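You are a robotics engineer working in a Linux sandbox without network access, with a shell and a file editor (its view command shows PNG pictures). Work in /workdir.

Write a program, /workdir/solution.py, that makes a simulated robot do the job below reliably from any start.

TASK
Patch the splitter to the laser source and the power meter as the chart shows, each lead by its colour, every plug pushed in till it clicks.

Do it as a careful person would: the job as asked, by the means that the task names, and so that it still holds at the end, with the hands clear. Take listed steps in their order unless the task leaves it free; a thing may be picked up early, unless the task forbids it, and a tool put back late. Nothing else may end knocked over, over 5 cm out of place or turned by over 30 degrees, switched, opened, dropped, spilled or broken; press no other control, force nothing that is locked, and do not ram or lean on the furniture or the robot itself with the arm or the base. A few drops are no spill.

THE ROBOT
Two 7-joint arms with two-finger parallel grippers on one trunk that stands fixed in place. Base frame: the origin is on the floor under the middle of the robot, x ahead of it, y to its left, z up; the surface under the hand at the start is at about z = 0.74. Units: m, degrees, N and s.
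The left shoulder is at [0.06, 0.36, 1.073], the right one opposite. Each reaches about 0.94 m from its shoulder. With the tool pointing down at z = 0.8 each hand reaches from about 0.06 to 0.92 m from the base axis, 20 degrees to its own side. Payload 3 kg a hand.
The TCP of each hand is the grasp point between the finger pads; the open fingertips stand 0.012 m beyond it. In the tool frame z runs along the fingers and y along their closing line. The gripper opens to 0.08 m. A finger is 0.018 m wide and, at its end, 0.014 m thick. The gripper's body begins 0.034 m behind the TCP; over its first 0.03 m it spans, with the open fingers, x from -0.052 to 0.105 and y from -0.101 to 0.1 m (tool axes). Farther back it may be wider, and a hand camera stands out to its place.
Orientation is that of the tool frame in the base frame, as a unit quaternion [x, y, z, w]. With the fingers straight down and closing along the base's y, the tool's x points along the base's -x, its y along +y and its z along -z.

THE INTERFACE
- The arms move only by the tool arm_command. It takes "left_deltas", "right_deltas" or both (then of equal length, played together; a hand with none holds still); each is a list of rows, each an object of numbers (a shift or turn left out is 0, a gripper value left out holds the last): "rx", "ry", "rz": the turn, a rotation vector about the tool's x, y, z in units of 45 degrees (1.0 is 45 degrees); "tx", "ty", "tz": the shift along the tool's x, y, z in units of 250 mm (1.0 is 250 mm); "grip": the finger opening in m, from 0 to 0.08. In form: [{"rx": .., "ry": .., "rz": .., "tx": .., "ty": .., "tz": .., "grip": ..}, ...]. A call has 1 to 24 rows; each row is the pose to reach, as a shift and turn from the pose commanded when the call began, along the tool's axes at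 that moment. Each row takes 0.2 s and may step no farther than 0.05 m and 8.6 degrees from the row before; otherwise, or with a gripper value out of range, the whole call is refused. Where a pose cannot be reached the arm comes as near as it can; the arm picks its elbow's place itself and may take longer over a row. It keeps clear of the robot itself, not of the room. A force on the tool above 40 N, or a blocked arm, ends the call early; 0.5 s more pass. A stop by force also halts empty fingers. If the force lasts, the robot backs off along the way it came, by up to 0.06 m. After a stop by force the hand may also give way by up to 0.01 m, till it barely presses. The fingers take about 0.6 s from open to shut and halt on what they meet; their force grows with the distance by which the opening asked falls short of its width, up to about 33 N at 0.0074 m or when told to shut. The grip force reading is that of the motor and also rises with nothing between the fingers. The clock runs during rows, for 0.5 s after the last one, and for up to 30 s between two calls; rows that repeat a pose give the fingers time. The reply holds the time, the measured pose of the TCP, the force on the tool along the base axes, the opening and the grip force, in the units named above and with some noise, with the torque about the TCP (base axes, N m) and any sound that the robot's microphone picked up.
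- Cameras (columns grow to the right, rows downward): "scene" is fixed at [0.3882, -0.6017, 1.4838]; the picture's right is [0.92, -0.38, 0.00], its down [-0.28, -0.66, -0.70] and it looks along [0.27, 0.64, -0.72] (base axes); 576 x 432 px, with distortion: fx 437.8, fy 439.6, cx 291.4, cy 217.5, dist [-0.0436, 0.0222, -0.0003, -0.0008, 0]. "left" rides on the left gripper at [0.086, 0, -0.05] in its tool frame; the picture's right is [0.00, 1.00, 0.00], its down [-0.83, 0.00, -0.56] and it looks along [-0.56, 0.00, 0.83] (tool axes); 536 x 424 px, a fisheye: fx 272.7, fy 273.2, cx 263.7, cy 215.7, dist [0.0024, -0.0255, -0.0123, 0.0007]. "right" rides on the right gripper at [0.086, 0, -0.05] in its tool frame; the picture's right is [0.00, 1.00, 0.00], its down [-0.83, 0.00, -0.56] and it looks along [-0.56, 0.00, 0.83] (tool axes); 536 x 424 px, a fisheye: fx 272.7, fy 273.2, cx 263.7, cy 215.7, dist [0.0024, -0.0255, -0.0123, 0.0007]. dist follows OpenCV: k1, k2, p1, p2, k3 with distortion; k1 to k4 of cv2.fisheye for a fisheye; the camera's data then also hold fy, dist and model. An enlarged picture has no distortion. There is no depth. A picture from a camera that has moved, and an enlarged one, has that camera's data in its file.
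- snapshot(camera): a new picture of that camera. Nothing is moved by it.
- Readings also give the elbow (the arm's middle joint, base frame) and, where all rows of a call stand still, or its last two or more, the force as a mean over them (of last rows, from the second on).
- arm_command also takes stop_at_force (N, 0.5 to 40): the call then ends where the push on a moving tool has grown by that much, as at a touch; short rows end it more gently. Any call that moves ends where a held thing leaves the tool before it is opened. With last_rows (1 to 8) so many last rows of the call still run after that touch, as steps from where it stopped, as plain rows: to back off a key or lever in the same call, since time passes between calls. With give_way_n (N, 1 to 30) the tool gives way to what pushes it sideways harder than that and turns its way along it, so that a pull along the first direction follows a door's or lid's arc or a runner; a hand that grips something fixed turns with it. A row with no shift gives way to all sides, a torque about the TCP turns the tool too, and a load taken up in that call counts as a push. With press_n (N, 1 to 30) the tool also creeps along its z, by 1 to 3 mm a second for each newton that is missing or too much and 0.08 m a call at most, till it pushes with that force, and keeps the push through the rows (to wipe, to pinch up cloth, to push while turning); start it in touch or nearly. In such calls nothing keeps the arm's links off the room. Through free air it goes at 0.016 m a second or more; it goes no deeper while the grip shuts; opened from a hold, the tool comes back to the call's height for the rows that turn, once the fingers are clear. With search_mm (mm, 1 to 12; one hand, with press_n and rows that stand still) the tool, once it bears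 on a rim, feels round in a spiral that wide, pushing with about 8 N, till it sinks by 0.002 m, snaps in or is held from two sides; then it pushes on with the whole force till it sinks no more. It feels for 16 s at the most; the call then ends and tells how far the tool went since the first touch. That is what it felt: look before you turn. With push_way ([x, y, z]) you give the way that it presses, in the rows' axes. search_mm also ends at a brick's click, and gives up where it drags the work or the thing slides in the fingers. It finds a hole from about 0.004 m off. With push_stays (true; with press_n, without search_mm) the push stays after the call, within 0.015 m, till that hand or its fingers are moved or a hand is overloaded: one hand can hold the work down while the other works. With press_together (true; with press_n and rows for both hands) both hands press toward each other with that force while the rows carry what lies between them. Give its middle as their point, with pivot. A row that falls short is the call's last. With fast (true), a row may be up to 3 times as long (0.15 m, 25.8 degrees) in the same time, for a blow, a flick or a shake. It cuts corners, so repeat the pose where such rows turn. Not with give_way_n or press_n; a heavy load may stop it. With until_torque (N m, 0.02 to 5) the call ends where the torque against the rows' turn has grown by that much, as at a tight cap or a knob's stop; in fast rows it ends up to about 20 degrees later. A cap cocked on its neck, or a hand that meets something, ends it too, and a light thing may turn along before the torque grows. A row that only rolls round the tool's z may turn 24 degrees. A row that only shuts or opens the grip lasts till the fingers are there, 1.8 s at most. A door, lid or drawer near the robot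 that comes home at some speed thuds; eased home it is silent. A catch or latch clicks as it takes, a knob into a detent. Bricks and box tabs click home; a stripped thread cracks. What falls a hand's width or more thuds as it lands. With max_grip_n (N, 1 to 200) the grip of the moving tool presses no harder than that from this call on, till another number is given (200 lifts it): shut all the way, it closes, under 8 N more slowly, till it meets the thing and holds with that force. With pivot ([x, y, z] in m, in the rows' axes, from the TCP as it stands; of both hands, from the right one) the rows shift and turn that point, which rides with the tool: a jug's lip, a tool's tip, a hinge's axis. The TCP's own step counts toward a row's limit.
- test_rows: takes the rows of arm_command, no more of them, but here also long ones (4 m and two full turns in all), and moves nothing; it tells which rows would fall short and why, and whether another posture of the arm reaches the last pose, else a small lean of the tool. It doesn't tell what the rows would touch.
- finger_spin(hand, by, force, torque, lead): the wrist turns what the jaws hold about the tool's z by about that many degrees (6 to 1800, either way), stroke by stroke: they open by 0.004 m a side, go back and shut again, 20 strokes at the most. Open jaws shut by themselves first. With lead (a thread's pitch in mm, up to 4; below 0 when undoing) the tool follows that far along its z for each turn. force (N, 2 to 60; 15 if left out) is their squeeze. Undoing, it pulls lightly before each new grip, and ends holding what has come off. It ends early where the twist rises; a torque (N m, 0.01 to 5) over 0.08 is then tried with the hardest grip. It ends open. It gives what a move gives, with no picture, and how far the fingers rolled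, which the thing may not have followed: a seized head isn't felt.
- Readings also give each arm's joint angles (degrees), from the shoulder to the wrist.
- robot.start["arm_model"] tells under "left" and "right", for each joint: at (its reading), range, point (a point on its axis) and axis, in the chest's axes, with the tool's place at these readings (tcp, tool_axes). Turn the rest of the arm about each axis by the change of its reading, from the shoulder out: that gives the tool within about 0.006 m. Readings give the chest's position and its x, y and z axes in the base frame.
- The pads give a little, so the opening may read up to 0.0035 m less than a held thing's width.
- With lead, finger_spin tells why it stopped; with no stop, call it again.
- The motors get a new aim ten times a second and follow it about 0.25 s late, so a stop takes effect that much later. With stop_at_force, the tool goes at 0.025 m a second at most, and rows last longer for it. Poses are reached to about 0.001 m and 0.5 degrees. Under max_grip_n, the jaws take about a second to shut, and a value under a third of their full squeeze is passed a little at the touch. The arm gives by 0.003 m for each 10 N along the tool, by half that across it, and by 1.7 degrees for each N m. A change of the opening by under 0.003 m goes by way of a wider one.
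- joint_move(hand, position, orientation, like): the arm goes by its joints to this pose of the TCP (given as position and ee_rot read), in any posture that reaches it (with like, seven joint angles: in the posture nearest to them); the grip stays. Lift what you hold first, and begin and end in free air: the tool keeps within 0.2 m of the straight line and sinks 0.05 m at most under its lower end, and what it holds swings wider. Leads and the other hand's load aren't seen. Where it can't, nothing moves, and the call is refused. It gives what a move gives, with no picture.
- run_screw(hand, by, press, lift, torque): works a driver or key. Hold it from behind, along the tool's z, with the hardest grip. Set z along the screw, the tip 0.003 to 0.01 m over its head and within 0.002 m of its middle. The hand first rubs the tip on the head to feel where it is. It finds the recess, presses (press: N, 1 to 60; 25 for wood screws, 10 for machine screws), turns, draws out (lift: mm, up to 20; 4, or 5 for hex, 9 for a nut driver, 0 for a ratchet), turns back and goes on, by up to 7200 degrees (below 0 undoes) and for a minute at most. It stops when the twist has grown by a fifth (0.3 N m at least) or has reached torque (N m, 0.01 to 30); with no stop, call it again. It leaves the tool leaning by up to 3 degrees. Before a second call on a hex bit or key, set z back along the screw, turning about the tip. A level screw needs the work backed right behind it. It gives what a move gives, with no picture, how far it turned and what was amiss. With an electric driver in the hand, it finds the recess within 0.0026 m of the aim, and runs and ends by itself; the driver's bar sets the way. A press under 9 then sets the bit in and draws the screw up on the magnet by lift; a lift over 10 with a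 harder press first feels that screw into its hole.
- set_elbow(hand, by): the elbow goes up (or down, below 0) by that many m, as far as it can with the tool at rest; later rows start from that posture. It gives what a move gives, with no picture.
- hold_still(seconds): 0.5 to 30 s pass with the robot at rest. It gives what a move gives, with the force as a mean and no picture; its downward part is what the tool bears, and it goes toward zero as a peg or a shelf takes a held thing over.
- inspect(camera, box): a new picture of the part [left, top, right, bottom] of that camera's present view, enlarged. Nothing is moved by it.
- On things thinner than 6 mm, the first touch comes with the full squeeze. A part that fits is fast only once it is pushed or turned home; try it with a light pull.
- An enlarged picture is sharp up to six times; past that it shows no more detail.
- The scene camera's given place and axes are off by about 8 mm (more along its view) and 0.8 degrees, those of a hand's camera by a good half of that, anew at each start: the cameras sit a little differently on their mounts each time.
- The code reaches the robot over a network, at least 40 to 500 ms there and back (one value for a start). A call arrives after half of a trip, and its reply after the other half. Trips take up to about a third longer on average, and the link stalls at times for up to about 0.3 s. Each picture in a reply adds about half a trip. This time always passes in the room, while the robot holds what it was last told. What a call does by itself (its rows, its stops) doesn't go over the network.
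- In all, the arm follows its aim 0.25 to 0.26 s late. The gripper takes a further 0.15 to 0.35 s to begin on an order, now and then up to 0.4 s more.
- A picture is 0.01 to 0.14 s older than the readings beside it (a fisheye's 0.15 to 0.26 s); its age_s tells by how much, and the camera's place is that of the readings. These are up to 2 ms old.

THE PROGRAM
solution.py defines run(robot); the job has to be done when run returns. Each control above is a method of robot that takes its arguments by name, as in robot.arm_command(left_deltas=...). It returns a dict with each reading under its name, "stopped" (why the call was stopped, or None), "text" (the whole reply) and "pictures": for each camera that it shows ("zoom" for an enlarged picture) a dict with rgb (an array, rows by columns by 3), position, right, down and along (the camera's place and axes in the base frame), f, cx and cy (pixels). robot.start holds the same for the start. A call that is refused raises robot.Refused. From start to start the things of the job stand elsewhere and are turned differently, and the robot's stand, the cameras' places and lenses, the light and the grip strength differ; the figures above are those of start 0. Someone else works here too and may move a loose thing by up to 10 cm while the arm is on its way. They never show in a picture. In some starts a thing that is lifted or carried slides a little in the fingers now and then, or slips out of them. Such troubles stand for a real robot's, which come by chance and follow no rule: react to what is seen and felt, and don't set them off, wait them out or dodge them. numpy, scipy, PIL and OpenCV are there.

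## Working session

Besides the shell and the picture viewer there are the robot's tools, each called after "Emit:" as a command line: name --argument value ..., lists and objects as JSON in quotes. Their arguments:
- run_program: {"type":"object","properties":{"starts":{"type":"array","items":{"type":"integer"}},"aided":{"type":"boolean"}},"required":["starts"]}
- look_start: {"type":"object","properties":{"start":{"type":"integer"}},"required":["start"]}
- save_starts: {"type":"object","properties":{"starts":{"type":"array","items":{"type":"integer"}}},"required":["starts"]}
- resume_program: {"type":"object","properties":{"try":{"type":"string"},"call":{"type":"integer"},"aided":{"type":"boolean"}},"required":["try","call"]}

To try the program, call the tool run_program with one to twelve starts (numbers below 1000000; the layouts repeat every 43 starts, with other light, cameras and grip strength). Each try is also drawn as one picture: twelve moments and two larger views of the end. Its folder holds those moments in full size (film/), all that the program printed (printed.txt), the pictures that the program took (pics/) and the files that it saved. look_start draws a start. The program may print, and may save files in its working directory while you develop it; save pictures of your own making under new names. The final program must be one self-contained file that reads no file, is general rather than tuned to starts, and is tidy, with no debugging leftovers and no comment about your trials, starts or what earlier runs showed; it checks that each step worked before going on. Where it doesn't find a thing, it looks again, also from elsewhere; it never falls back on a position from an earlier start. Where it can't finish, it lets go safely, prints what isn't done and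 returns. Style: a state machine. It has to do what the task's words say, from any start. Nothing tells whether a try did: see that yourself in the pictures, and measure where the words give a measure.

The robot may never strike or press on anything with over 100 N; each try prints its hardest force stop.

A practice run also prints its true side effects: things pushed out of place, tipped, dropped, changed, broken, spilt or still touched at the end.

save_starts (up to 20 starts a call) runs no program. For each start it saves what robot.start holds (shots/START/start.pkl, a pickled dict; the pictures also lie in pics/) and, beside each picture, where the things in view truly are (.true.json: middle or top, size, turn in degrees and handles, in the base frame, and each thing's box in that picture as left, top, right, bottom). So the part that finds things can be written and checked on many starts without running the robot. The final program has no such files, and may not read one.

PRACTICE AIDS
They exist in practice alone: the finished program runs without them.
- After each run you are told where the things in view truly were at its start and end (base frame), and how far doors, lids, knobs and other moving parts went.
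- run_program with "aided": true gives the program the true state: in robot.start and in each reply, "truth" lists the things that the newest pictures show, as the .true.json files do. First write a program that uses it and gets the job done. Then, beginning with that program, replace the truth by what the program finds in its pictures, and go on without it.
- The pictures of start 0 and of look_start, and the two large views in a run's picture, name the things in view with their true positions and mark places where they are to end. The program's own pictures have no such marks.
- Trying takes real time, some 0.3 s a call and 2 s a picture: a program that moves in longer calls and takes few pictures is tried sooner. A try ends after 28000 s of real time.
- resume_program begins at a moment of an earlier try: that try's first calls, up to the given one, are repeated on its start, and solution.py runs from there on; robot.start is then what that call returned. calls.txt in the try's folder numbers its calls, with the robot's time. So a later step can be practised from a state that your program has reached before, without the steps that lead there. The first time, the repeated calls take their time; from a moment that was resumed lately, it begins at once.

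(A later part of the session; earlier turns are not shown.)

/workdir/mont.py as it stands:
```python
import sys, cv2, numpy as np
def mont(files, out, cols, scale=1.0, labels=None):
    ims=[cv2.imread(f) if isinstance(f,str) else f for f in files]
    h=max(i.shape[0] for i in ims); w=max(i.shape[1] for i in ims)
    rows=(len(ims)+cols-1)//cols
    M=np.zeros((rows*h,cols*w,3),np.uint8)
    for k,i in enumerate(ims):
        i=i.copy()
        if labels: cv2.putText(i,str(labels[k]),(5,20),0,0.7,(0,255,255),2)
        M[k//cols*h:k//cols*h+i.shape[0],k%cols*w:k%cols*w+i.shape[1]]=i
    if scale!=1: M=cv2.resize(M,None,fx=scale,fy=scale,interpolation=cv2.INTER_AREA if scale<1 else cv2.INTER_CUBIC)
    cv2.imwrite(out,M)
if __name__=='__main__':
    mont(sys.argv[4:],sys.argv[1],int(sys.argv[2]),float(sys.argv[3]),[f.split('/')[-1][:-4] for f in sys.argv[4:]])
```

Emit:
run_program --starts '[40,41,42,303,310,317,324,328,349,356,363,381]'

```text
start 40: the program ran to its end; ended at 1004 s after 651 calls; force stops 0; side effects: none; picture: runs/037_start40/film.png
truly, at the start (base frame, m): yellow test lead middle [0.595, 0.372, 0.742]; yellow plug middle [0.723, 0.384, 0.744], turned -97.0 degrees; yellow plug middle [0.716, 0.329, 0.744], turned -97.0 degrees; blue test lead middle [0.546, -0.015, 0.742]; blue plug middle [0.673, -0.038, 0.744], turned -113.0 degrees; blue plug middle [0.651, -0.09, 0.744], turned -113.0 degrees; orange test lead middle [0.612, 0.29, 0.742]; orange plug middle [0.741, 0.278, 0.744], turned -108.0 degrees; orange plug middle [0.723, 0.225, 0.744], turned -108.0 degrees; green test lead middle [0.554, -0.24, 0.742]; green plug middle [0.673, -0.191, 0.744], turned -80.0 degrees; green plug middle [0.683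, -0.246, 0.744], turned -80.0 degrees; red test lead middle [0.595, 0.098, 0.742]; red plug middle [0.722, 0.075, 0.744], turned -113.0 degrees; red plug middle [0.7, 0.023, 0.744], turned -113.0 degrees; power meter middle [0.851, -0.161, 0.792], turned -87.0 degrees
truly, at the end (base frame, m): yellow test lead middle [0.648, 0.256, 0.759]; yellow plug middle [0.778, 0.31, 0.782], turned -90.0 degrees; yellow plug middle [0.765, 0.188, 0.782], turned -87.0 degrees; blue test lead middle [0.65, 0.008, 0.759]; blue plug middle [0.769, 0.128, 0.782], turned -87.0 degrees; blue plug middle [0.765, -0.105, 0.782], turned -88.0 degrees; orange test lead middle [0.65, -0.033, 0.761]; orange plug middle [0.771, 0.088, 0.782], turned -87.0 degrees; orange plug middle [0.765, -0.145, 0.782], turned -87.0 degrees; green test lead middle [0.653, -0.072, 0.761]; green plug middle [0.772, 0.048, 0.782], turned -87.0 degrees; green plug middle [0.769, -0.185, 0.782], turned -87.0 degrees; red test lead middle [0.654, -0.111, 0.758]; red plug middle [0.773, 0.008, 0.782], turned -87.0 degrees; red plug middle [0.769, -0.225, 0.781], turned -88.0 degrees; laser source middle [0.862, 0.31, 0.792], turned -90.0 degrees
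All five leads are patched; every plug clicked and is seen to be home.

start 41: the program ran to its end; ended at 1047 s after 667 calls; force stops 1, the hardest at 40 N; side effects: none; picture: runs/037_start41/film.png
truly, at the start (base frame, m): yellow test lead middle [0.508, 0.196, 0.742]; yellow plug middle [0.637, 0.19, 0.744], turned -105.0 degrees; yellow plug middle [0.622, 0.136, 0.744], turned -105.0 degrees; blue test lead middle [0.617, -0.359, 0.744]; blue plug middle [0.709, -0.267, 0.744], turned -59.0 degrees; blue plug middle [0.738, -0.316, 0.744], turned -59.0 degrees; orange test lead middle [0.615, -0.007, 0.742]; orange plug middle [0.712, 0.079, 0.744], turned -61.0 degrees; orange plug middle [0.739, 0.03, 0.744], turned -61.0 degrees; green test lead middle [0.541, -0.3, 0.742]; green plug middle [0.664, -0.34, 0.744], turned -120.0 degrees; green plug middle [0.635, -0.388, 0.744], turned -120.0 degrees; red test lead middle [0.609, -0.211, 0.743]; red plug middle [0.715, -0.137, 0.744], turned -67.0 degrees; red plug middle [0.737, -0.189, 0.744], turned -67.0 degrees
truly, at the end (base frame, m): yellow test lead middle [0.649, 0.106, 0.76]; yellow plug middle [0.768, 0.163, 0.782], turned -93.0 degrees; yellow plug middle [0.778, 0.035, 0.782], turned -90.0 degrees; blue test lead middle [0.661, -0.149, 0.762]; blue plug middle [0.778, -0.025, 0.782], turned -90.0 degrees; blue plug middle [0.773, -0.263, 0.782], turned -90.0 degrees; orange test lead middle [0.659, -0.183, 0.761]; orange plug middle [0.778, -0.065, 0.782], turned -89.0 degrees; orange plug middle [0.773, -0.303, 0.782], turned -90.0 degrees; green test lead middle [0.658, -0.223, 0.761]; green plug middle [0.777, -0.105, 0.782], turned -90.0 degrees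; green plug middle [0.774, -0.343, 0.782], turned -90.0 degrees; red test lead middle [0.66, -0.262, 0.759]; red plug middle [0.777, -0.145, 0.782], turned -90.0 degrees; red plug middle [0.773, -0.383, 0.782], turned -90.0 degrees; power meter middle [0.858, -0.323, 0.792], turned -90.0 degrees
All five leads are patched; every plug clicked and is seen to be home.

start 42: the program ran to its end; ended at 1561 s after 802 calls; force stops 0; side effects: none; picture: runs/037_start42/film.png
truly, at the start (base frame, m): yellow test lead middle [0.561, 0.123, 0.742]; yellow plug middle [0.648, 0.219, 0.744], turned -55.0 degrees; yellow plug middle [0.681, 0.173, 0.744], turned -55.0 degrees; blue test lead middle [0.566, -0.179, 0.742]; blue plug middle [0.699, -0.206, 0.744], turned -114.0 degrees; blue plug middle [0.663, -0.255, 0.744], turned -110.0 degrees; orange test lead middle [0.577, -0.05, 0.743]; orange plug middle [0.687, 0.016, 0.744], turned -71.0 degrees; orange plug middle [0.705, -0.037, 0.744], turned -71.0 degrees; green test lead middle [0.612, -0.447, 0.742]; green plug middle [0.702, -0.354, 0.744], turned -56.0 degrees; green plug middle [0.733, -0.4, 0.744], turned -56.0 degrees; red test lead middle [0.565, -0.156, 0.744]; red plug middle [0.683, -0.109, 0.744], turned -83.0 degrees; red plug middle [0.695, -0.165, 0.744], turned -80.0 degrees; power meter middle [0.856, -0.305, 0.792], turned -88.0 degrees
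truly, at the end (base frame, m): yellow test lead middle [0.648, 0.09, 0.759]; yellow plug middle [0.767, 0.156, 0.782], turned -91.0 degrees; yellow plug middle [0.778, 0.035, 0.782], turned -90.0 degrees; blue test lead middle [0.653, -0.137, 0.762]; blue plug middle [0.776, -0.025, 0.782], turned -90.0 degrees; blue plug middle [0.768, -0.247, 0.782], turned -88.0 degrees; orange test lead middle [0.658, -0.181, 0.76]; orange plug middle [0.779, -0.065, 0.782], turned -90.0 degrees; orange plug middle [0.77, -0.287, 0.782], turned -88.0 degrees; green test lead middle [0.656, -0.219, 0.761]; green plug middle [0.777, -0.105, 0.782], turned -90.0 degrees; green plug middle [0.772, -0.328, 0.782], turned -88.0 degrees; red test lead middle [0.658, -0.26, 0.76]; red plug middle [0.772, -0.367, 0.782], turned 92.0 degrees; red plug middle [0.778, -0.145, 0.782], turned 90.0 degrees; power meter middle [0.856, -0.305, 0.792], turned -88.0 degrees
LIFT: the right hand was stopped on its way
LIFT: the red lead can't be taken by its loop
All five leads are patched; every plug clicked and is seen to be home.

start 303: the program ran to its end; ended at 1022 s after 677 calls; force stops 0; side effects: none; picture: runs/037_start303/film.png
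truly, at the start (base frame, m): yellow test lead middle [0.542, 0.245, 0.742]; yellow plug middle [0.67, 0.225, 0.744], turned -111.0 degrees; yellow plug middle [0.649, 0.173, 0.744], turned -111.0 degrees; blue test lead middle [0.593, -0.226, 0.742]; blue plug middle [0.721, -0.246, 0.744], turned -111.0 degrees; blue plug middle [0.7, -0.298, 0.744], turned -111.0 degrees; orange test lead middle [0.581, 0.109, 0.742]; orange plug middle [0.71, 0.102, 0.744], turned -106.0 degrees; orange plug middle [0.694, 0.048, 0.744], turned -106.0 degrees; green test lead middle [0.609, -0.47, 0.742]; green plug middle [0.732, -0.429, 0.744], turned -84.0 degrees; green plug middle [0.738, -0.485, 0.744], turned -84.0 degrees; red test lead middle [0.559, -0.12, 0.742]; red plug middle [0.687, -0.117, 0.744], turned -100.0 degrees; red plug middle [0.678, -0.163, 0.744], turned -100.0 degrees; laser source middle [0.838, 0.147, 0.792], turned -88.0 degrees
truly, at the end (base frame, m): yellow test lead middle [0.641, 0.08, 0.76]; yellow plug middle [0.754, 0.145, 0.782], turned -88.0 degrees; yellow plug middle [0.777, 0.035, 0.782], turned -91.0 degrees; blue test lead middle [0.654, -0.144, 0.759]; blue plug middle [0.777, -0.025, 0.782], turned -90.0 degrees; blue plug middle [0.762, -0.266, 0.782], turned -91.0 degrees; orange test lead middle [0.653, -0.184, 0.761]; orange plug middle [0.777, -0.065, 0.782], turned -90.0 degrees; orange plug middle [0.761, -0.306, 0.782], turned -91.0 degrees; green test lead middle [0.653, -0.224, 0.761]; green plug middle [0.778, -0.105, 0.782], turned -89.0 degrees; green plug middle [0.761, -0.346, 0.782], turned -91.0 degrees; red test lead middle [0.654, -0.263, 0.759]; red plug middle [0.778, -0.145, 0.782], turned -90.0 degrees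; red plug middle [0.76, -0.386, 0.782], turned -91.0 degrees; power meter middle [0.845, -0.327, 0.792], turned -91.0 degrees
All five leads are patched; every plug clicked and is seen to be home.

start 310: the program ran to its end; ended at 1246 s after 704 calls; force stops 0; side effects: none; picture: runs/037_start310/film.png
truly, at the start (base frame, m): yellow test lead middle [0.533, 0.222, 0.742]; yellow plug middle [0.659, 0.249, 0.744], turned -90.0 degrees; yellow plug middle [0.659, 0.193, 0.744], turned -90.0 degrees; blue test lead middle [0.558, -0.269, 0.742]; blue plug middle [0.658, -0.188, 0.744], turned -66.0 degrees; blue plug middle [0.685, -0.238, 0.744], turned -65.0 degrees; orange test lead middle [0.611, 0.048, 0.742]; orange plug middle [0.73, 0.098, 0.744], turned -80.0 degrees; orange plug middle [0.74, 0.043, 0.744], turned -80.0 degrees; green test lead middle [0.549, -0.327, 0.742]; green plug middle [0.678, -0.316, 0.744], turned -95.0 degrees; green plug middle [0.671, -0.372, 0.744], turned -96.0 degrees; red test lead middle [0.61, -0.116, 0.742]; red plug middle [0.73, -0.068, 0.744], turned -81.0 degrees; red plug middle [0.739, -0.124, 0.744], turned -81.0 degrees; laser source middle [0.837, 0.222, 0.792], turned -86.0 degrees
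truly, at the end (base frame, m): yellow test lead middle [0.641, 0.138, 0.76]; yellow plug middle [0.753, 0.216, 0.782], turned -87.0 degrees; yellow plug middle [0.777, 0.084, 0.782], turned -89.0 degrees; blue test lead middle [0.662, -0.097, 0.759]; blue plug middle [0.778, 0.025, 0.782], turned -90.0 degrees; blue plug middle [0.777, -0.219, 0.782], turned -93.0 degrees; orange test lead middle [0.659, -0.133, 0.761]; orange plug middle [0.776, -0.015, 0.782], turned -90.0 degrees; orange plug middle [0.774, -0.259, 0.782], turned -93.0 degrees; green test lead middle [0.658, -0.176, 0.761]; green plug middle [0.777, -0.055, 0.782], turned -90.0 degrees; green plug middle [0.772, -0.298, 0.782], turned -93.0 degrees; red test lead middle [0.658, -0.213, 0.759]; red plug middle [0.776, -0.095, 0.782], turned -90.0 degrees; red plug middle [0.771, -0.338, 0.782], turned -93.0 degrees; laser source middle [0.837, 0.222, 0.792], turned -86.0 degrees
CARRY: the yellow plug lies badly in the fingers
All five leads are patched; every plug clicked and is seen to be home.

start 317: the program ran to its end; ended at 1241 s after 671 calls; force stops 0; side effects: none; picture: runs/037_start317/film.png
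truly, at the start (base frame, m): yellow test lead middle [0.572, 0.254, 0.742]; yellow plug middle [0.695, 0.214, 0.744], turned -120.0 degrees; yellow plug middle [0.667, 0.166, 0.744], turned -120.0 degrees; blue test lead middle [0.544, -0.24, 0.743]; blue plug middle [0.672, -0.216, 0.744], turned -92.0 degrees; blue plug middle [0.668, -0.272, 0.744], turned -92.0 degrees; orange test lead middle [0.607, 0.082, 0.742]; orange plug middle [0.735, 0.102, 0.744], turned -94.0 degrees; orange plug middle [0.731, 0.046, 0.744], turned -94.0 degrees; green test lead middle [0.495, -0.314, 0.742]; green plug middle [0.622, -0.337, 0.744], turned -113.0 degrees; green plug middle [0.6, -0.388, 0.744], turned -113.0 degrees; red test lead middle [0.612, -0.14, 0.742]; red plug middle [0.701, -0.047, 0.744], turned -56.0 degrees; red plug middle [0.732, -0.093, 0.744], turned -56.0 degrees; laser source middle [0.845, 0.2, 0.792], turned -85.0 degrees
truly, at the end (base frame, m): yellow test lead middle [0.644, 0.136, 0.76]; yellow plug middle [0.761, 0.193, 0.782], turned -86.0 degrees; yellow plug middle [0.776, 0.076, 0.782], turned -92.0 degrees; blue test lead middle [0.65, -0.09, 0.76]; blue plug middle [0.773, 0.016, 0.782], turned -92.0 degrees; blue plug middle [0.763, -0.213, 0.782], turned -95.0 degrees; orange test lead middle [0.647, -0.131, 0.761]; orange plug middle [0.77, -0.024, 0.782], turned -92.0 degrees; orange plug middle [0.76, -0.253, 0.782], turned -95.0 degrees; green test lead middle [0.645, -0.175, 0.76]; green plug middle [0.77, -0.065, 0.781], turned -92.0 degrees; green plug middle [0.756, -0.293, 0.782], turned -94.0 degrees; red test lead middle [0.645, -0.209, 0.759]; red plug middle [0.769, -0.104, 0.782], turned -92.0 degrees; red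 plug middle [0.754, -0.332, 0.782], turned -96.0 degrees; power meter middle [0.844, -0.28, 0.792], turned -95.0 degrees
All five leads are patched; every plug clicked and is seen to be home.

start 324: the program ran to its end; ended at 1405 s after 806 calls; force stops 0; side effects: none; picture: runs/037_start324/film.png
truly, at the start (base frame, m): yellow test lead middle [0.587, 0.24, 0.742]; yellow plug middle [0.691, 0.316, 0.744], turned -66.0 degrees; yellow plug middle [0.714, 0.265, 0.744], turned -66.0 degrees; blue test lead middle [0.535, -0.062, 0.742]; blue plug middle [0.662, -0.08, 0.744], turned -111.0 degrees; blue plug middle [0.643, -0.132, 0.744], turned -111.0 degrees; orange test lead middle [0.614, 0.078, 0.742]; orange plug middle [0.694, 0.18, 0.744], turned -54.0 degrees; orange plug middle [0.729, 0.136, 0.744], turned -54.0 degrees; green test lead middle [0.579, -0.24, 0.742]; green plug middle [0.7, -0.286, 0.744], turned -123.0 degrees; green plug middle [0.669, -0.333, 0.744], turned -123.0 degrees; red test lead middle [0.618, 0.047, 0.742]; red plug middle [0.748, 0.04, 0.744], turned -106.0 degrees; red plug middle [0.731, -0.015, 0.744], turned -103.0 degrees; power meter middle [0.845, -0.179, 0.792], turned -98.0 degrees
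truly, at the end (base frame, m): yellow test lead middle [0.642, 0.251, 0.76]; yellow plug middle [0.754, 0.318, 0.782], turned -99.0 degrees; yellow plug middle [0.776, 0.185, 0.782], turned -90.0 degrees; blue test lead middle [0.655, 0.014, 0.76]; blue plug middle [0.776, 0.125, 0.782], turned -90.0 degrees; blue plug middle [0.77, -0.108, 0.782], turned -98.0 degrees; orange test lead middle [0.654, -0.021, 0.76]; orange plug middle [0.777, 0.085, 0.782], turned -90.0 degrees; orange plug middle [0.763, -0.148, 0.782], turned -98.0 degrees; green test lead middle [0.65, -0.062, 0.761]; green plug middle [0.778, 0.046, 0.782], turned -91.0 degrees; green plug middle [0.758, -0.187, 0.782], turned -98.0 degrees; red test lead middle [0.649, -0.107, 0.759]; red plug middle [0.778, 0.005, 0.782], turned -90.0 degrees; red plug middle [0.754, -0.227, 0.782], turned -98.0 degrees; laser source middle [0.838, 0.307, 0.792], turned -97.0 degrees
CARRY: the yellow plug lies badly in the fingers
All five leads are patched; every plug clicked and is seen to be home.

start 328: the program ran to its end; ended at 1230 s after 722 calls; force stops 0; side effects: none; picture: runs/037_start328/film.png
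truly, at the start (base frame, m): yellow test lead middle [0.591, 0.255, 0.742]; yellow plug middle [0.684, 0.345, 0.744], turned -58.0 degrees; yellow plug middle [0.713, 0.298, 0.744], turned -58.0 degrees; blue test lead middle [0.594, -0.047, 0.742]; blue plug middle [0.721, -0.025, 0.744], turned -92.0 degrees; blue plug middle [0.719, -0.081, 0.744], turned -92.0 degrees; orange test lead middle [0.598, 0.156, 0.742]; orange plug middle [0.711, 0.219, 0.744], turned -73.0 degrees; orange plug middle [0.727, 0.165, 0.744], turned -73.0 degrees; green test lead middle [0.49, -0.177, 0.742]; green plug middle [0.609, -0.228, 0.744], turned -126.0 degrees; green plug middle [0.576, -0.274, 0.744], turned -126.0 degrees; red test lead middle [0.555, 0.023, 0.742]; red plug middle [0.677, 0.067, 0.744], turned -83.0 degrees; red plug middle [0.683, 0.013, 0.744], turned -83.0 degrees; power meter middle [0.836, -0.169, 0.792], turned -93.0 degrees
truly, at the end (base frame, m): yellow test lead middle [0.639, 0.247, 0.76]; yellow plug middle [0.756, 0.307, 0.782], turned -90.0 degrees; yellow plug middle [0.771, 0.184, 0.782], turned -89.0 degrees; blue test lead middle [0.645, 0.016, 0.759]; blue plug middle [0.77, 0.124, 0.782], turned -89.0 degrees; blue plug middle [0.755, -0.104, 0.782], turned -93.0 degrees; orange test lead middle [0.644, -0.023, 0.76]; orange plug middle [0.772, 0.084, 0.782], turned -89.0 degrees; orange plug middle [0.753, -0.144, 0.782], turned -94.0 degrees; green test lead middle [0.643, -0.065, 0.76]; green plug middle [0.771, 0.044, 0.782], turned -89.0 degrees; green plug middle [0.751, -0.184, 0.782], turned -94.0 degrees; red test lead middle [0.65, -0.104, 0.76]; red plug middle [0.772, 0.004, 0.782], turned -90.0 degrees; red plug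 middle [0.748, -0.224, 0.782], turned -94.0 degrees; laser source middle [0.84, 0.308, 0.792], turned -90.0 degrees
All five leads are patched; every plug clicked and is seen to be home.

start 349: the program ran to its end; ended at 1203 s after 647 calls; force stops 0; side effects: none; picture: runs/037_start349/film.png
truly, at the start (base frame, m): yellow test lead middle [0.568, 0.307, 0.742]; yellow plug middle [0.697, 0.299, 0.744], turned -106.0 degrees; yellow plug middle [0.681, 0.245, 0.744], turned -106.0 degrees; blue test lead middle [0.594, -0.212, 0.742]; blue plug middle [0.721, -0.193, 0.744], turned -94.0 degrees; blue plug middle [0.718, -0.248, 0.744], turned -94.0 degrees; orange test lead middle [0.548, 0.137, 0.742]; orange plug middle [0.675, 0.112, 0.744], turned -114.0 degrees; orange plug middle [0.652, 0.06, 0.744], turned -114.0 degrees; green test lead middle [0.584, -0.42, 0.742]; green plug middle [0.669, -0.323, 0.744], turned -53.0 degrees; green plug middle [0.702, -0.368, 0.744], turned -53.0 degrees; red test lead middle [0.567, -0.045, 0.742]; red plug middle [0.682, 0.015, 0.744], turned -75.0 degrees; red plug middle [0.697, -0.039, 0.744], turned -75.0 degrees; laser source middle [0.846, 0.222, 0.792], turned -83.0 degrees
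truly, at the end (base frame, m): yellow test lead middle [0.641, 0.151, 0.76]; yellow plug middle [0.764, 0.211, 0.782], turned -83.0 degrees; yellow plug middle [0.767, 0.082, 0.782], turned -95.0 degrees; blue test lead middle [0.651, -0.095, 0.76]; blue plug middle [0.764, 0.021, 0.782], turned -94.0 degrees; blue plug middle [0.771, -0.208, 0.782], turned -90.0 degrees; orange test lead middle [0.648, -0.134, 0.761]; orange plug middle [0.76, -0.018, 0.782], turned -94.0 degrees; orange plug middle [0.771, -0.248, 0.782], turned -90.0 degrees; green test lead middle [0.647, -0.171, 0.761]; green plug middle [0.758, -0.058, 0.782], turned -94.0 degrees; green plug middle [0.771, -0.288, 0.782], turned -90.0 degrees; red test lead middle [0.647, -0.211, 0.759]; red plug middle [0.754, -0.098, 0.782], turned -94.0 degrees; red plug middle [0.772, -0.328, 0.782], turned -90.0 degrees; laser source middle [0.846, 0.222, 0.792], turned -83.0 degrees
All five leads are patched; every plug clicked and is seen to be home.

start 356: the program ran to its end; ended at 1162 s after 654 calls; force stops 0; side effects: none; picture: runs/037_start356/film.png
truly, at the start (base frame, m): yellow test lead middle [0.575, 0.265, 0.742]; yellow plug middle [0.703, 0.245, 0.744], turned -111.0 degrees; yellow plug middle [0.682, 0.193, 0.744], turned -111.0 degrees; blue test lead middle [0.612, -0.316, 0.742]; blue plug middle [0.733, -0.271, 0.744], turned -82.0 degrees; blue plug middle [0.741, -0.326, 0.744], turned -82.0 degrees; orange test lead middle [0.554, 0.078, 0.742]; orange plug middle [0.683, 0.086, 0.744], turned -99.0 degrees; orange plug middle [0.674, 0.031, 0.744], turned -99.0 degrees; green test lead middle [0.573, -0.384, 0.742]; green plug middle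 [0.701, -0.396, 0.744], turned -108.0 degrees; green plug middle [0.684, -0.449, 0.744], turned -108.0 degrees; red test lead middle [0.558, -0.13, 0.742]; red plug middle [0.686, -0.12, 0.744], turned -98.0 degrees; red plug middle [0.678, -0.176, 0.744], turned -98.0 degrees; laser source middle [0.841, 0.158, 0.792], turned -92.0 degrees
truly, at the end (base frame, m): yellow test lead middle [0.628, 0.103, 0.759]; yellow plug middle [0.756, 0.161, 0.782], turned -92.0 degrees; yellow plug middle [0.748, 0.028, 0.782], turned -90.0 degrees; blue test lead middle [0.645, -0.155, 0.76]; blue plug middle [0.748, -0.032, 0.782], turned -89.0 degrees; blue plug middle [0.777, -0.26, 0.782], turned -90.0 degrees; orange test lead middle [0.646, -0.195, 0.761]; orange plug middle [0.75, -0.072, 0.782], turned -88.0 degrees; orange plug middle [0.777, -0.3, 0.782], turned -90.0 degrees; green test lead middle [0.645, -0.23, 0.761]; green plug middle [0.751, -0.112, 0.782], turned -88.0 degrees; green plug middle [0.777, -0.34, 0.782], turned -90.0 degrees; red test lead middle [0.647, -0.272, 0.759]; red plug middle [0.751, -0.152, 0.782], turned -89.0 degrees; red plug middle [0.776, -0.38, 0.782], turned -90.0 degrees; power meter middle [0.862, -0.32, 0.792], turned -90.0 degrees
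All five leads are patched; every plug clicked and is seen to be home.

start 363: the program ran to its end; ended at 1187 s after 691 calls; force stops 1, the hardest at 40 N; side effects: none; picture: runs/037_start363/film.png
truly, at the start (base frame, m): yellow test lead middle [0.548, 0.2, 0.742]; yellow plug middle [0.676, 0.189, 0.744], turned -107.0 degrees; yellow plug middle [0.66, 0.136, 0.744], turned -107.0 degrees; blue test lead middle [0.503, -0.274, 0.742]; blue plug middle [0.62, -0.22, 0.744], turned -78.0 degrees; blue plug middle [0.632, -0.275, 0.744], turned -78.0 degrees; orange test lead middle [0.557, 0.076, 0.742]; orange plug middle [0.684, 0.099, 0.744], turned -92.0 degrees; orange plug middle [0.681, 0.043, 0.744], turned -92.0 degrees; green test lead middle [0.555, -0.369, 0.742]; green plug middle [0.679, -0.335, 0.744], turned -87.0 degrees; green plug middle [0.682, -0.391, 0.744], turned -87.0 degrees; red test lead middle [0.619, -0.072, 0.742]; red plug middle [0.738, -0.021, 0.744], turned -79.0 degrees; red plug middle [0.748, -0.076, 0.744], turned -79.0 degrees; power meter middle [0.848, -0.325, 0.792], turned -87.0 degrees
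truly, at the end (base frame, m): yellow test lead middle [0.644, 0.094, 0.76]; yellow plug middle [0.762, 0.154, 0.782], turned -85.0 degrees; yellow plug middle [0.776, 0.035, 0.782], turned -90.0 degrees; blue test lead middle [0.654, -0.144, 0.759]; blue plug middle [0.778, -0.025, 0.782], turned -90.0 degrees; blue plug middle [0.76, -0.269, 0.782], turned -88.0 degrees; orange test lead middle [0.654, -0.189, 0.761]; orange plug middle [0.776, -0.065, 0.782], turned -90.0 degrees; orange plug middle [0.761, -0.309, 0.782], turned -87.0 degrees; green test lead middle [0.655, -0.226, 0.761]; green plug middle [0.777, -0.105, 0.782], turned -90.0 degrees; green plug middle [0.763, -0.349, 0.782], turned -87.0 degrees; red test lead middle [0.656, -0.264, 0.759]; red plug middle [0.776, -0.145, 0.782], turned -90.0 degrees; red plug middle [0.764, -0.389, 0.782], turned -88.0 degrees; power meter middle [0.848, -0.325, 0.792], turned -87.0 degrees
All five leads are patched; every plug clicked and is seen to be home.

start 381: the program ran to its end; ended at 1247 s after 695 calls; force stops 0; side effects: none; picture: runs/037_start381/film.png
truly, at the start (base frame, m): yellow test lead middle [0.571, 0.348, 0.742]; yellow plug middle [0.7, 0.349, 0.744], turned -102.0 degrees; yellow plug middle [0.689, 0.294, 0.744], turned -102.0 degrees; blue test lead middle [0.477, -0.162, 0.742]; blue plug middle [0.621, -0.104, 0.744], turned -78.0 degrees; blue plug middle [0.582, -0.235, 0.744], turned -104.0 degrees; orange test lead middle [0.611, 0.009, 0.743]; orange plug middle [0.704, 0.098, 0.744], turned -59.0 degrees; orange plug middle [0.733, 0.05, 0.744], turned -59.0 degrees; green test lead middle [0.544, -0.291, 0.742]; green plug middle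 [0.676, -0.315, 0.744], turned -105.0 degrees; green plug middle [0.647, -0.357, 0.744], turned -111.0 degrees; red test lead middle [0.581, -0.107, 0.742]; red plug middle [0.702, -0.06, 0.744], turned -82.0 degrees; red plug middle [0.709, -0.115, 0.744], turned -82.0 degrees; laser source middle [0.862, 0.26, 0.792], turned -90.0 degrees
truly, at the end (base frame, m): yellow test lead middle [0.653, 0.205, 0.759]; yellow plug middle [0.777, 0.26, 0.782], turned -91.0 degrees; yellow plug middle [0.777, 0.135, 0.782], turned -90.0 degrees; blue test lead middle [0.658, -0.044, 0.76]; blue plug middle [0.777, 0.075, 0.782], turned -90.0 degrees; blue plug middle [0.77, -0.167, 0.782], turned -89.0 degrees; orange test lead middle [0.66, -0.086, 0.76]; orange plug middle [0.778, 0.035, 0.782], turned -89.0 degrees; orange plug middle [0.772, -0.206, 0.782], turned -89.0 degrees; green test lead middle [0.659, -0.128, 0.762]; green plug middle [0.777, -0.005, 0.782], turned -90.0 degrees; green plug middle [0.774, -0.246, 0.782], turned -89.0 degrees; red test lead middle [0.66, -0.166, 0.759]; red plug middle [0.777, -0.045, 0.782], turned -90.0 degrees; red plug middle [0.774, -0.286, 0.782], turned -89.0 degrees; laser source middle [0.862, 0.26, 0.792], turned -90.0 degrees
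All five leads are patched; every plug clicked and is seen to be home.
```

```bash
cd /workdir && cmp solution.py runs/037_start42/solution.py && echo same; head -3 runs/037_start41/calls.txt | cut -c1-250; for r in 41 363; do echo "== $r"; grep -n -i "limit" runs/037_start$r/calls.txt | cut -c1-330; done; echo == 42; grep -n -i "stopped" runs/037_start42/calls.txt | cut -c1-260 | head -12; ls runs/037_start42/pics | tail -8
```

```text
same
1 2.0 s arm_command
2 3.1 s hold_still
3 3.3 s inspect
== 41
== 363
== 42
849_zoom.json
849_zoom.png
853_zoom.json
853_zoom.png
857_zoom.json
857_zoom.png
861_zoom.json
861_zoom.png
```

View /workdir/runs/037_start42/film.png

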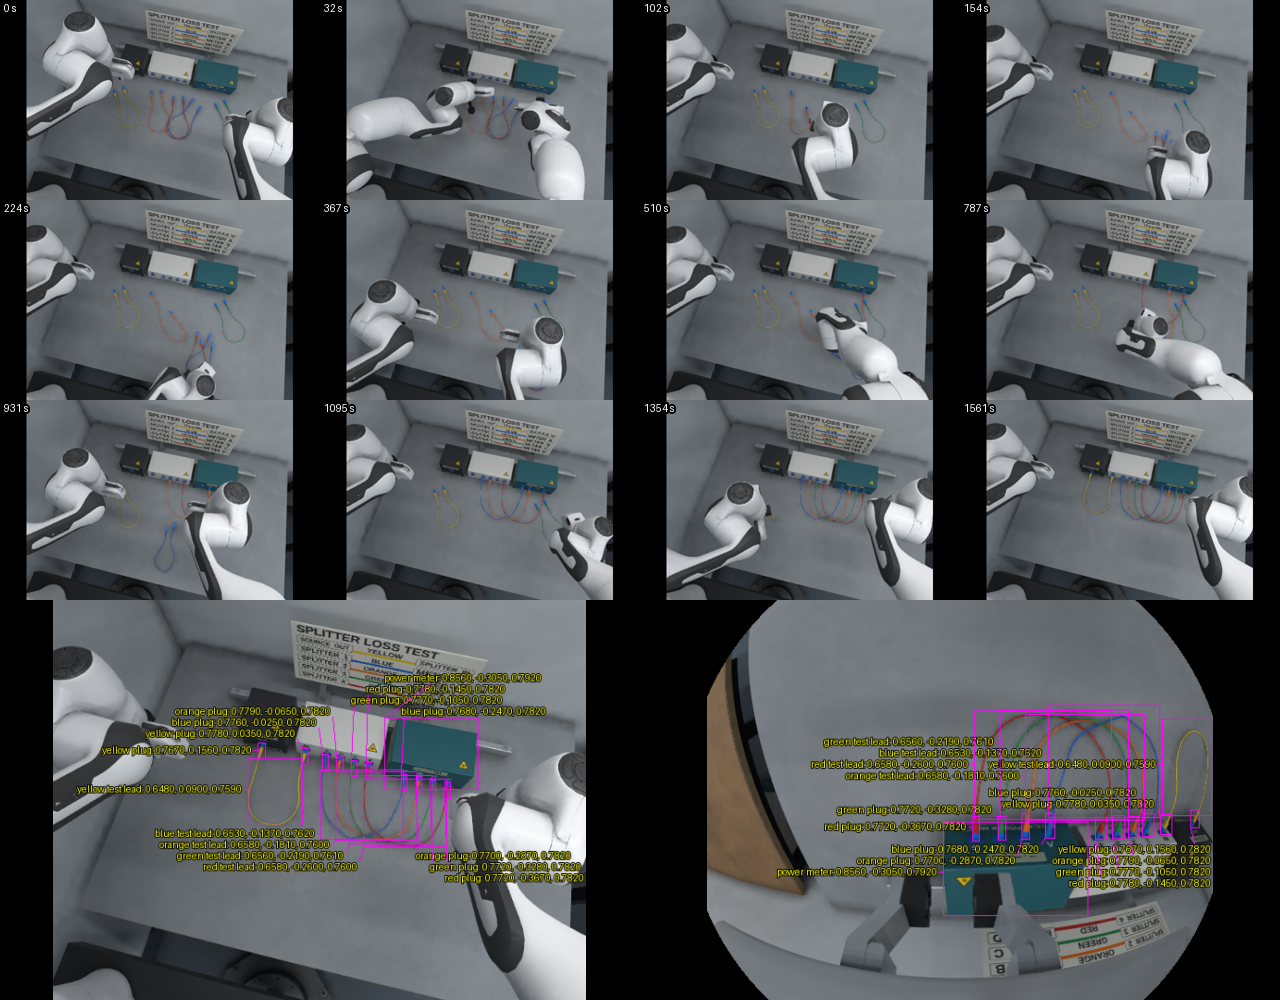

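```bash
cd /workdir && python3 - <<'E'
import glob,json,cv2,numpy as np
from mont import mont
ims=[];labs=[]
for s in (40,41,42,303,310,317,324,328,349,356,363,381):
    fs=sorted(glob.glob(f'runs/037_start{s}/pics/*_zoom.png'))
    f=fs[15]; im=cv2.imread(f)[::-1,::-1]; h,w=im.shape[:2]
    ims.append(cv2.resize(im,(470,int(470*h/w)),interpolation=cv2.INTER_AREA)); labs.append(str(s))
mont(ims,'tmp/q10.png',4,1.0,labs)
E
```

```text
(no output)
```

View /workdir/tmp/q10.png

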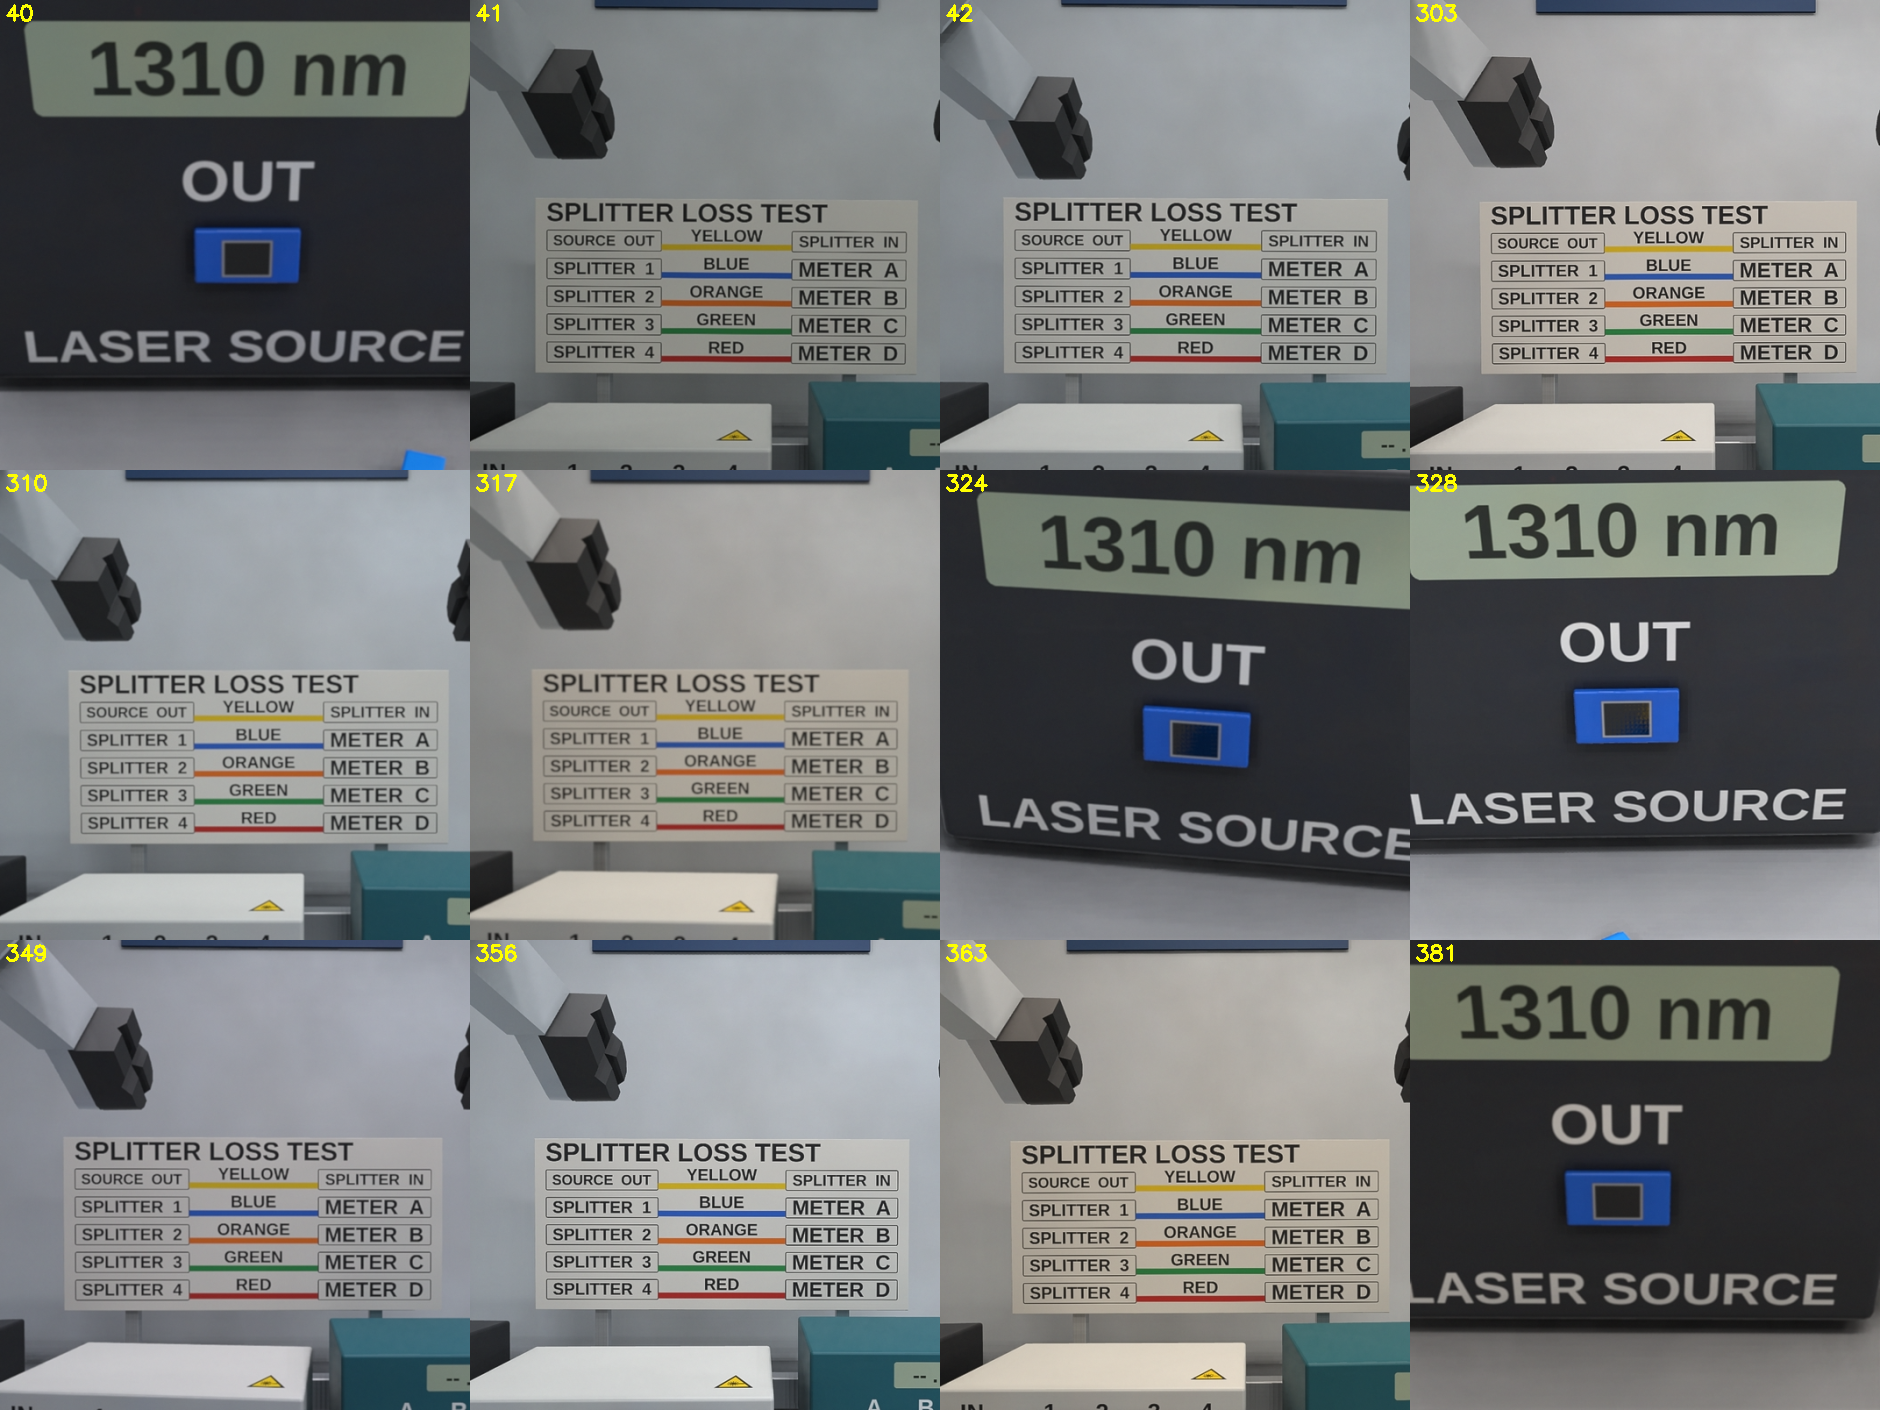

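```bash
cd /workdir && python3 - <<'E'
import glob,cv2
from mont import mont
ims=[];labs=[]
for s in (40,324,328,381):
    im=cv2.imread(sorted(glob.glob(f'runs/037_start{s}/pics/*_zoom.png'))[16])[::-1,::-1]
    ims.append(cv2.resize(im,(400,400),interpolation=cv2.INTER_AREA)); labs.append(str(s))
mont(ims,'tmp/q10.png',4,1.0,labs)
E
```

```text
(no output)
```

View /workdir/tmp/q10.png

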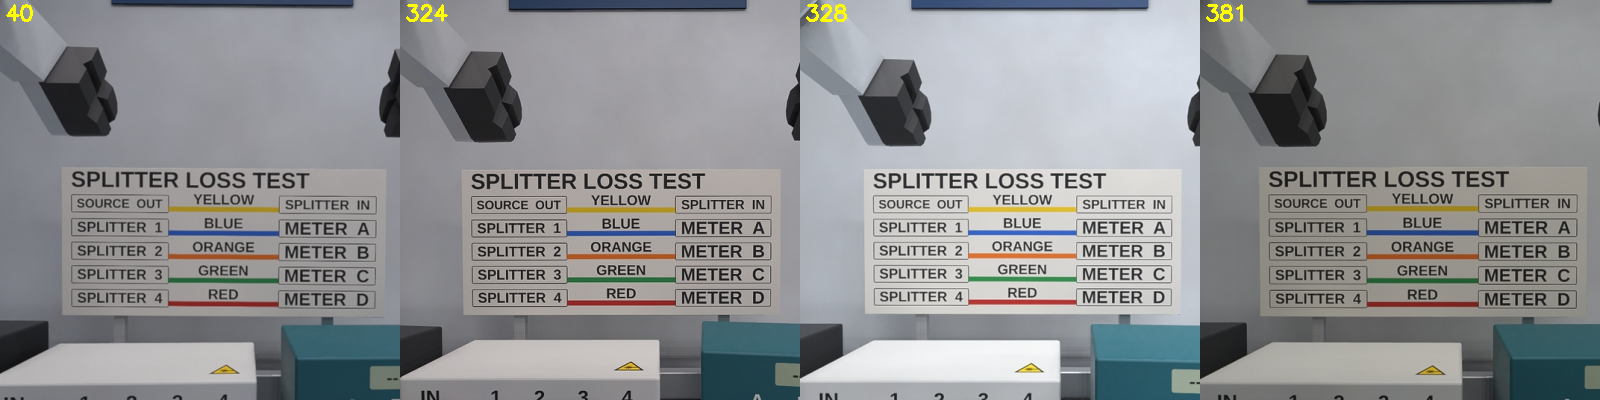

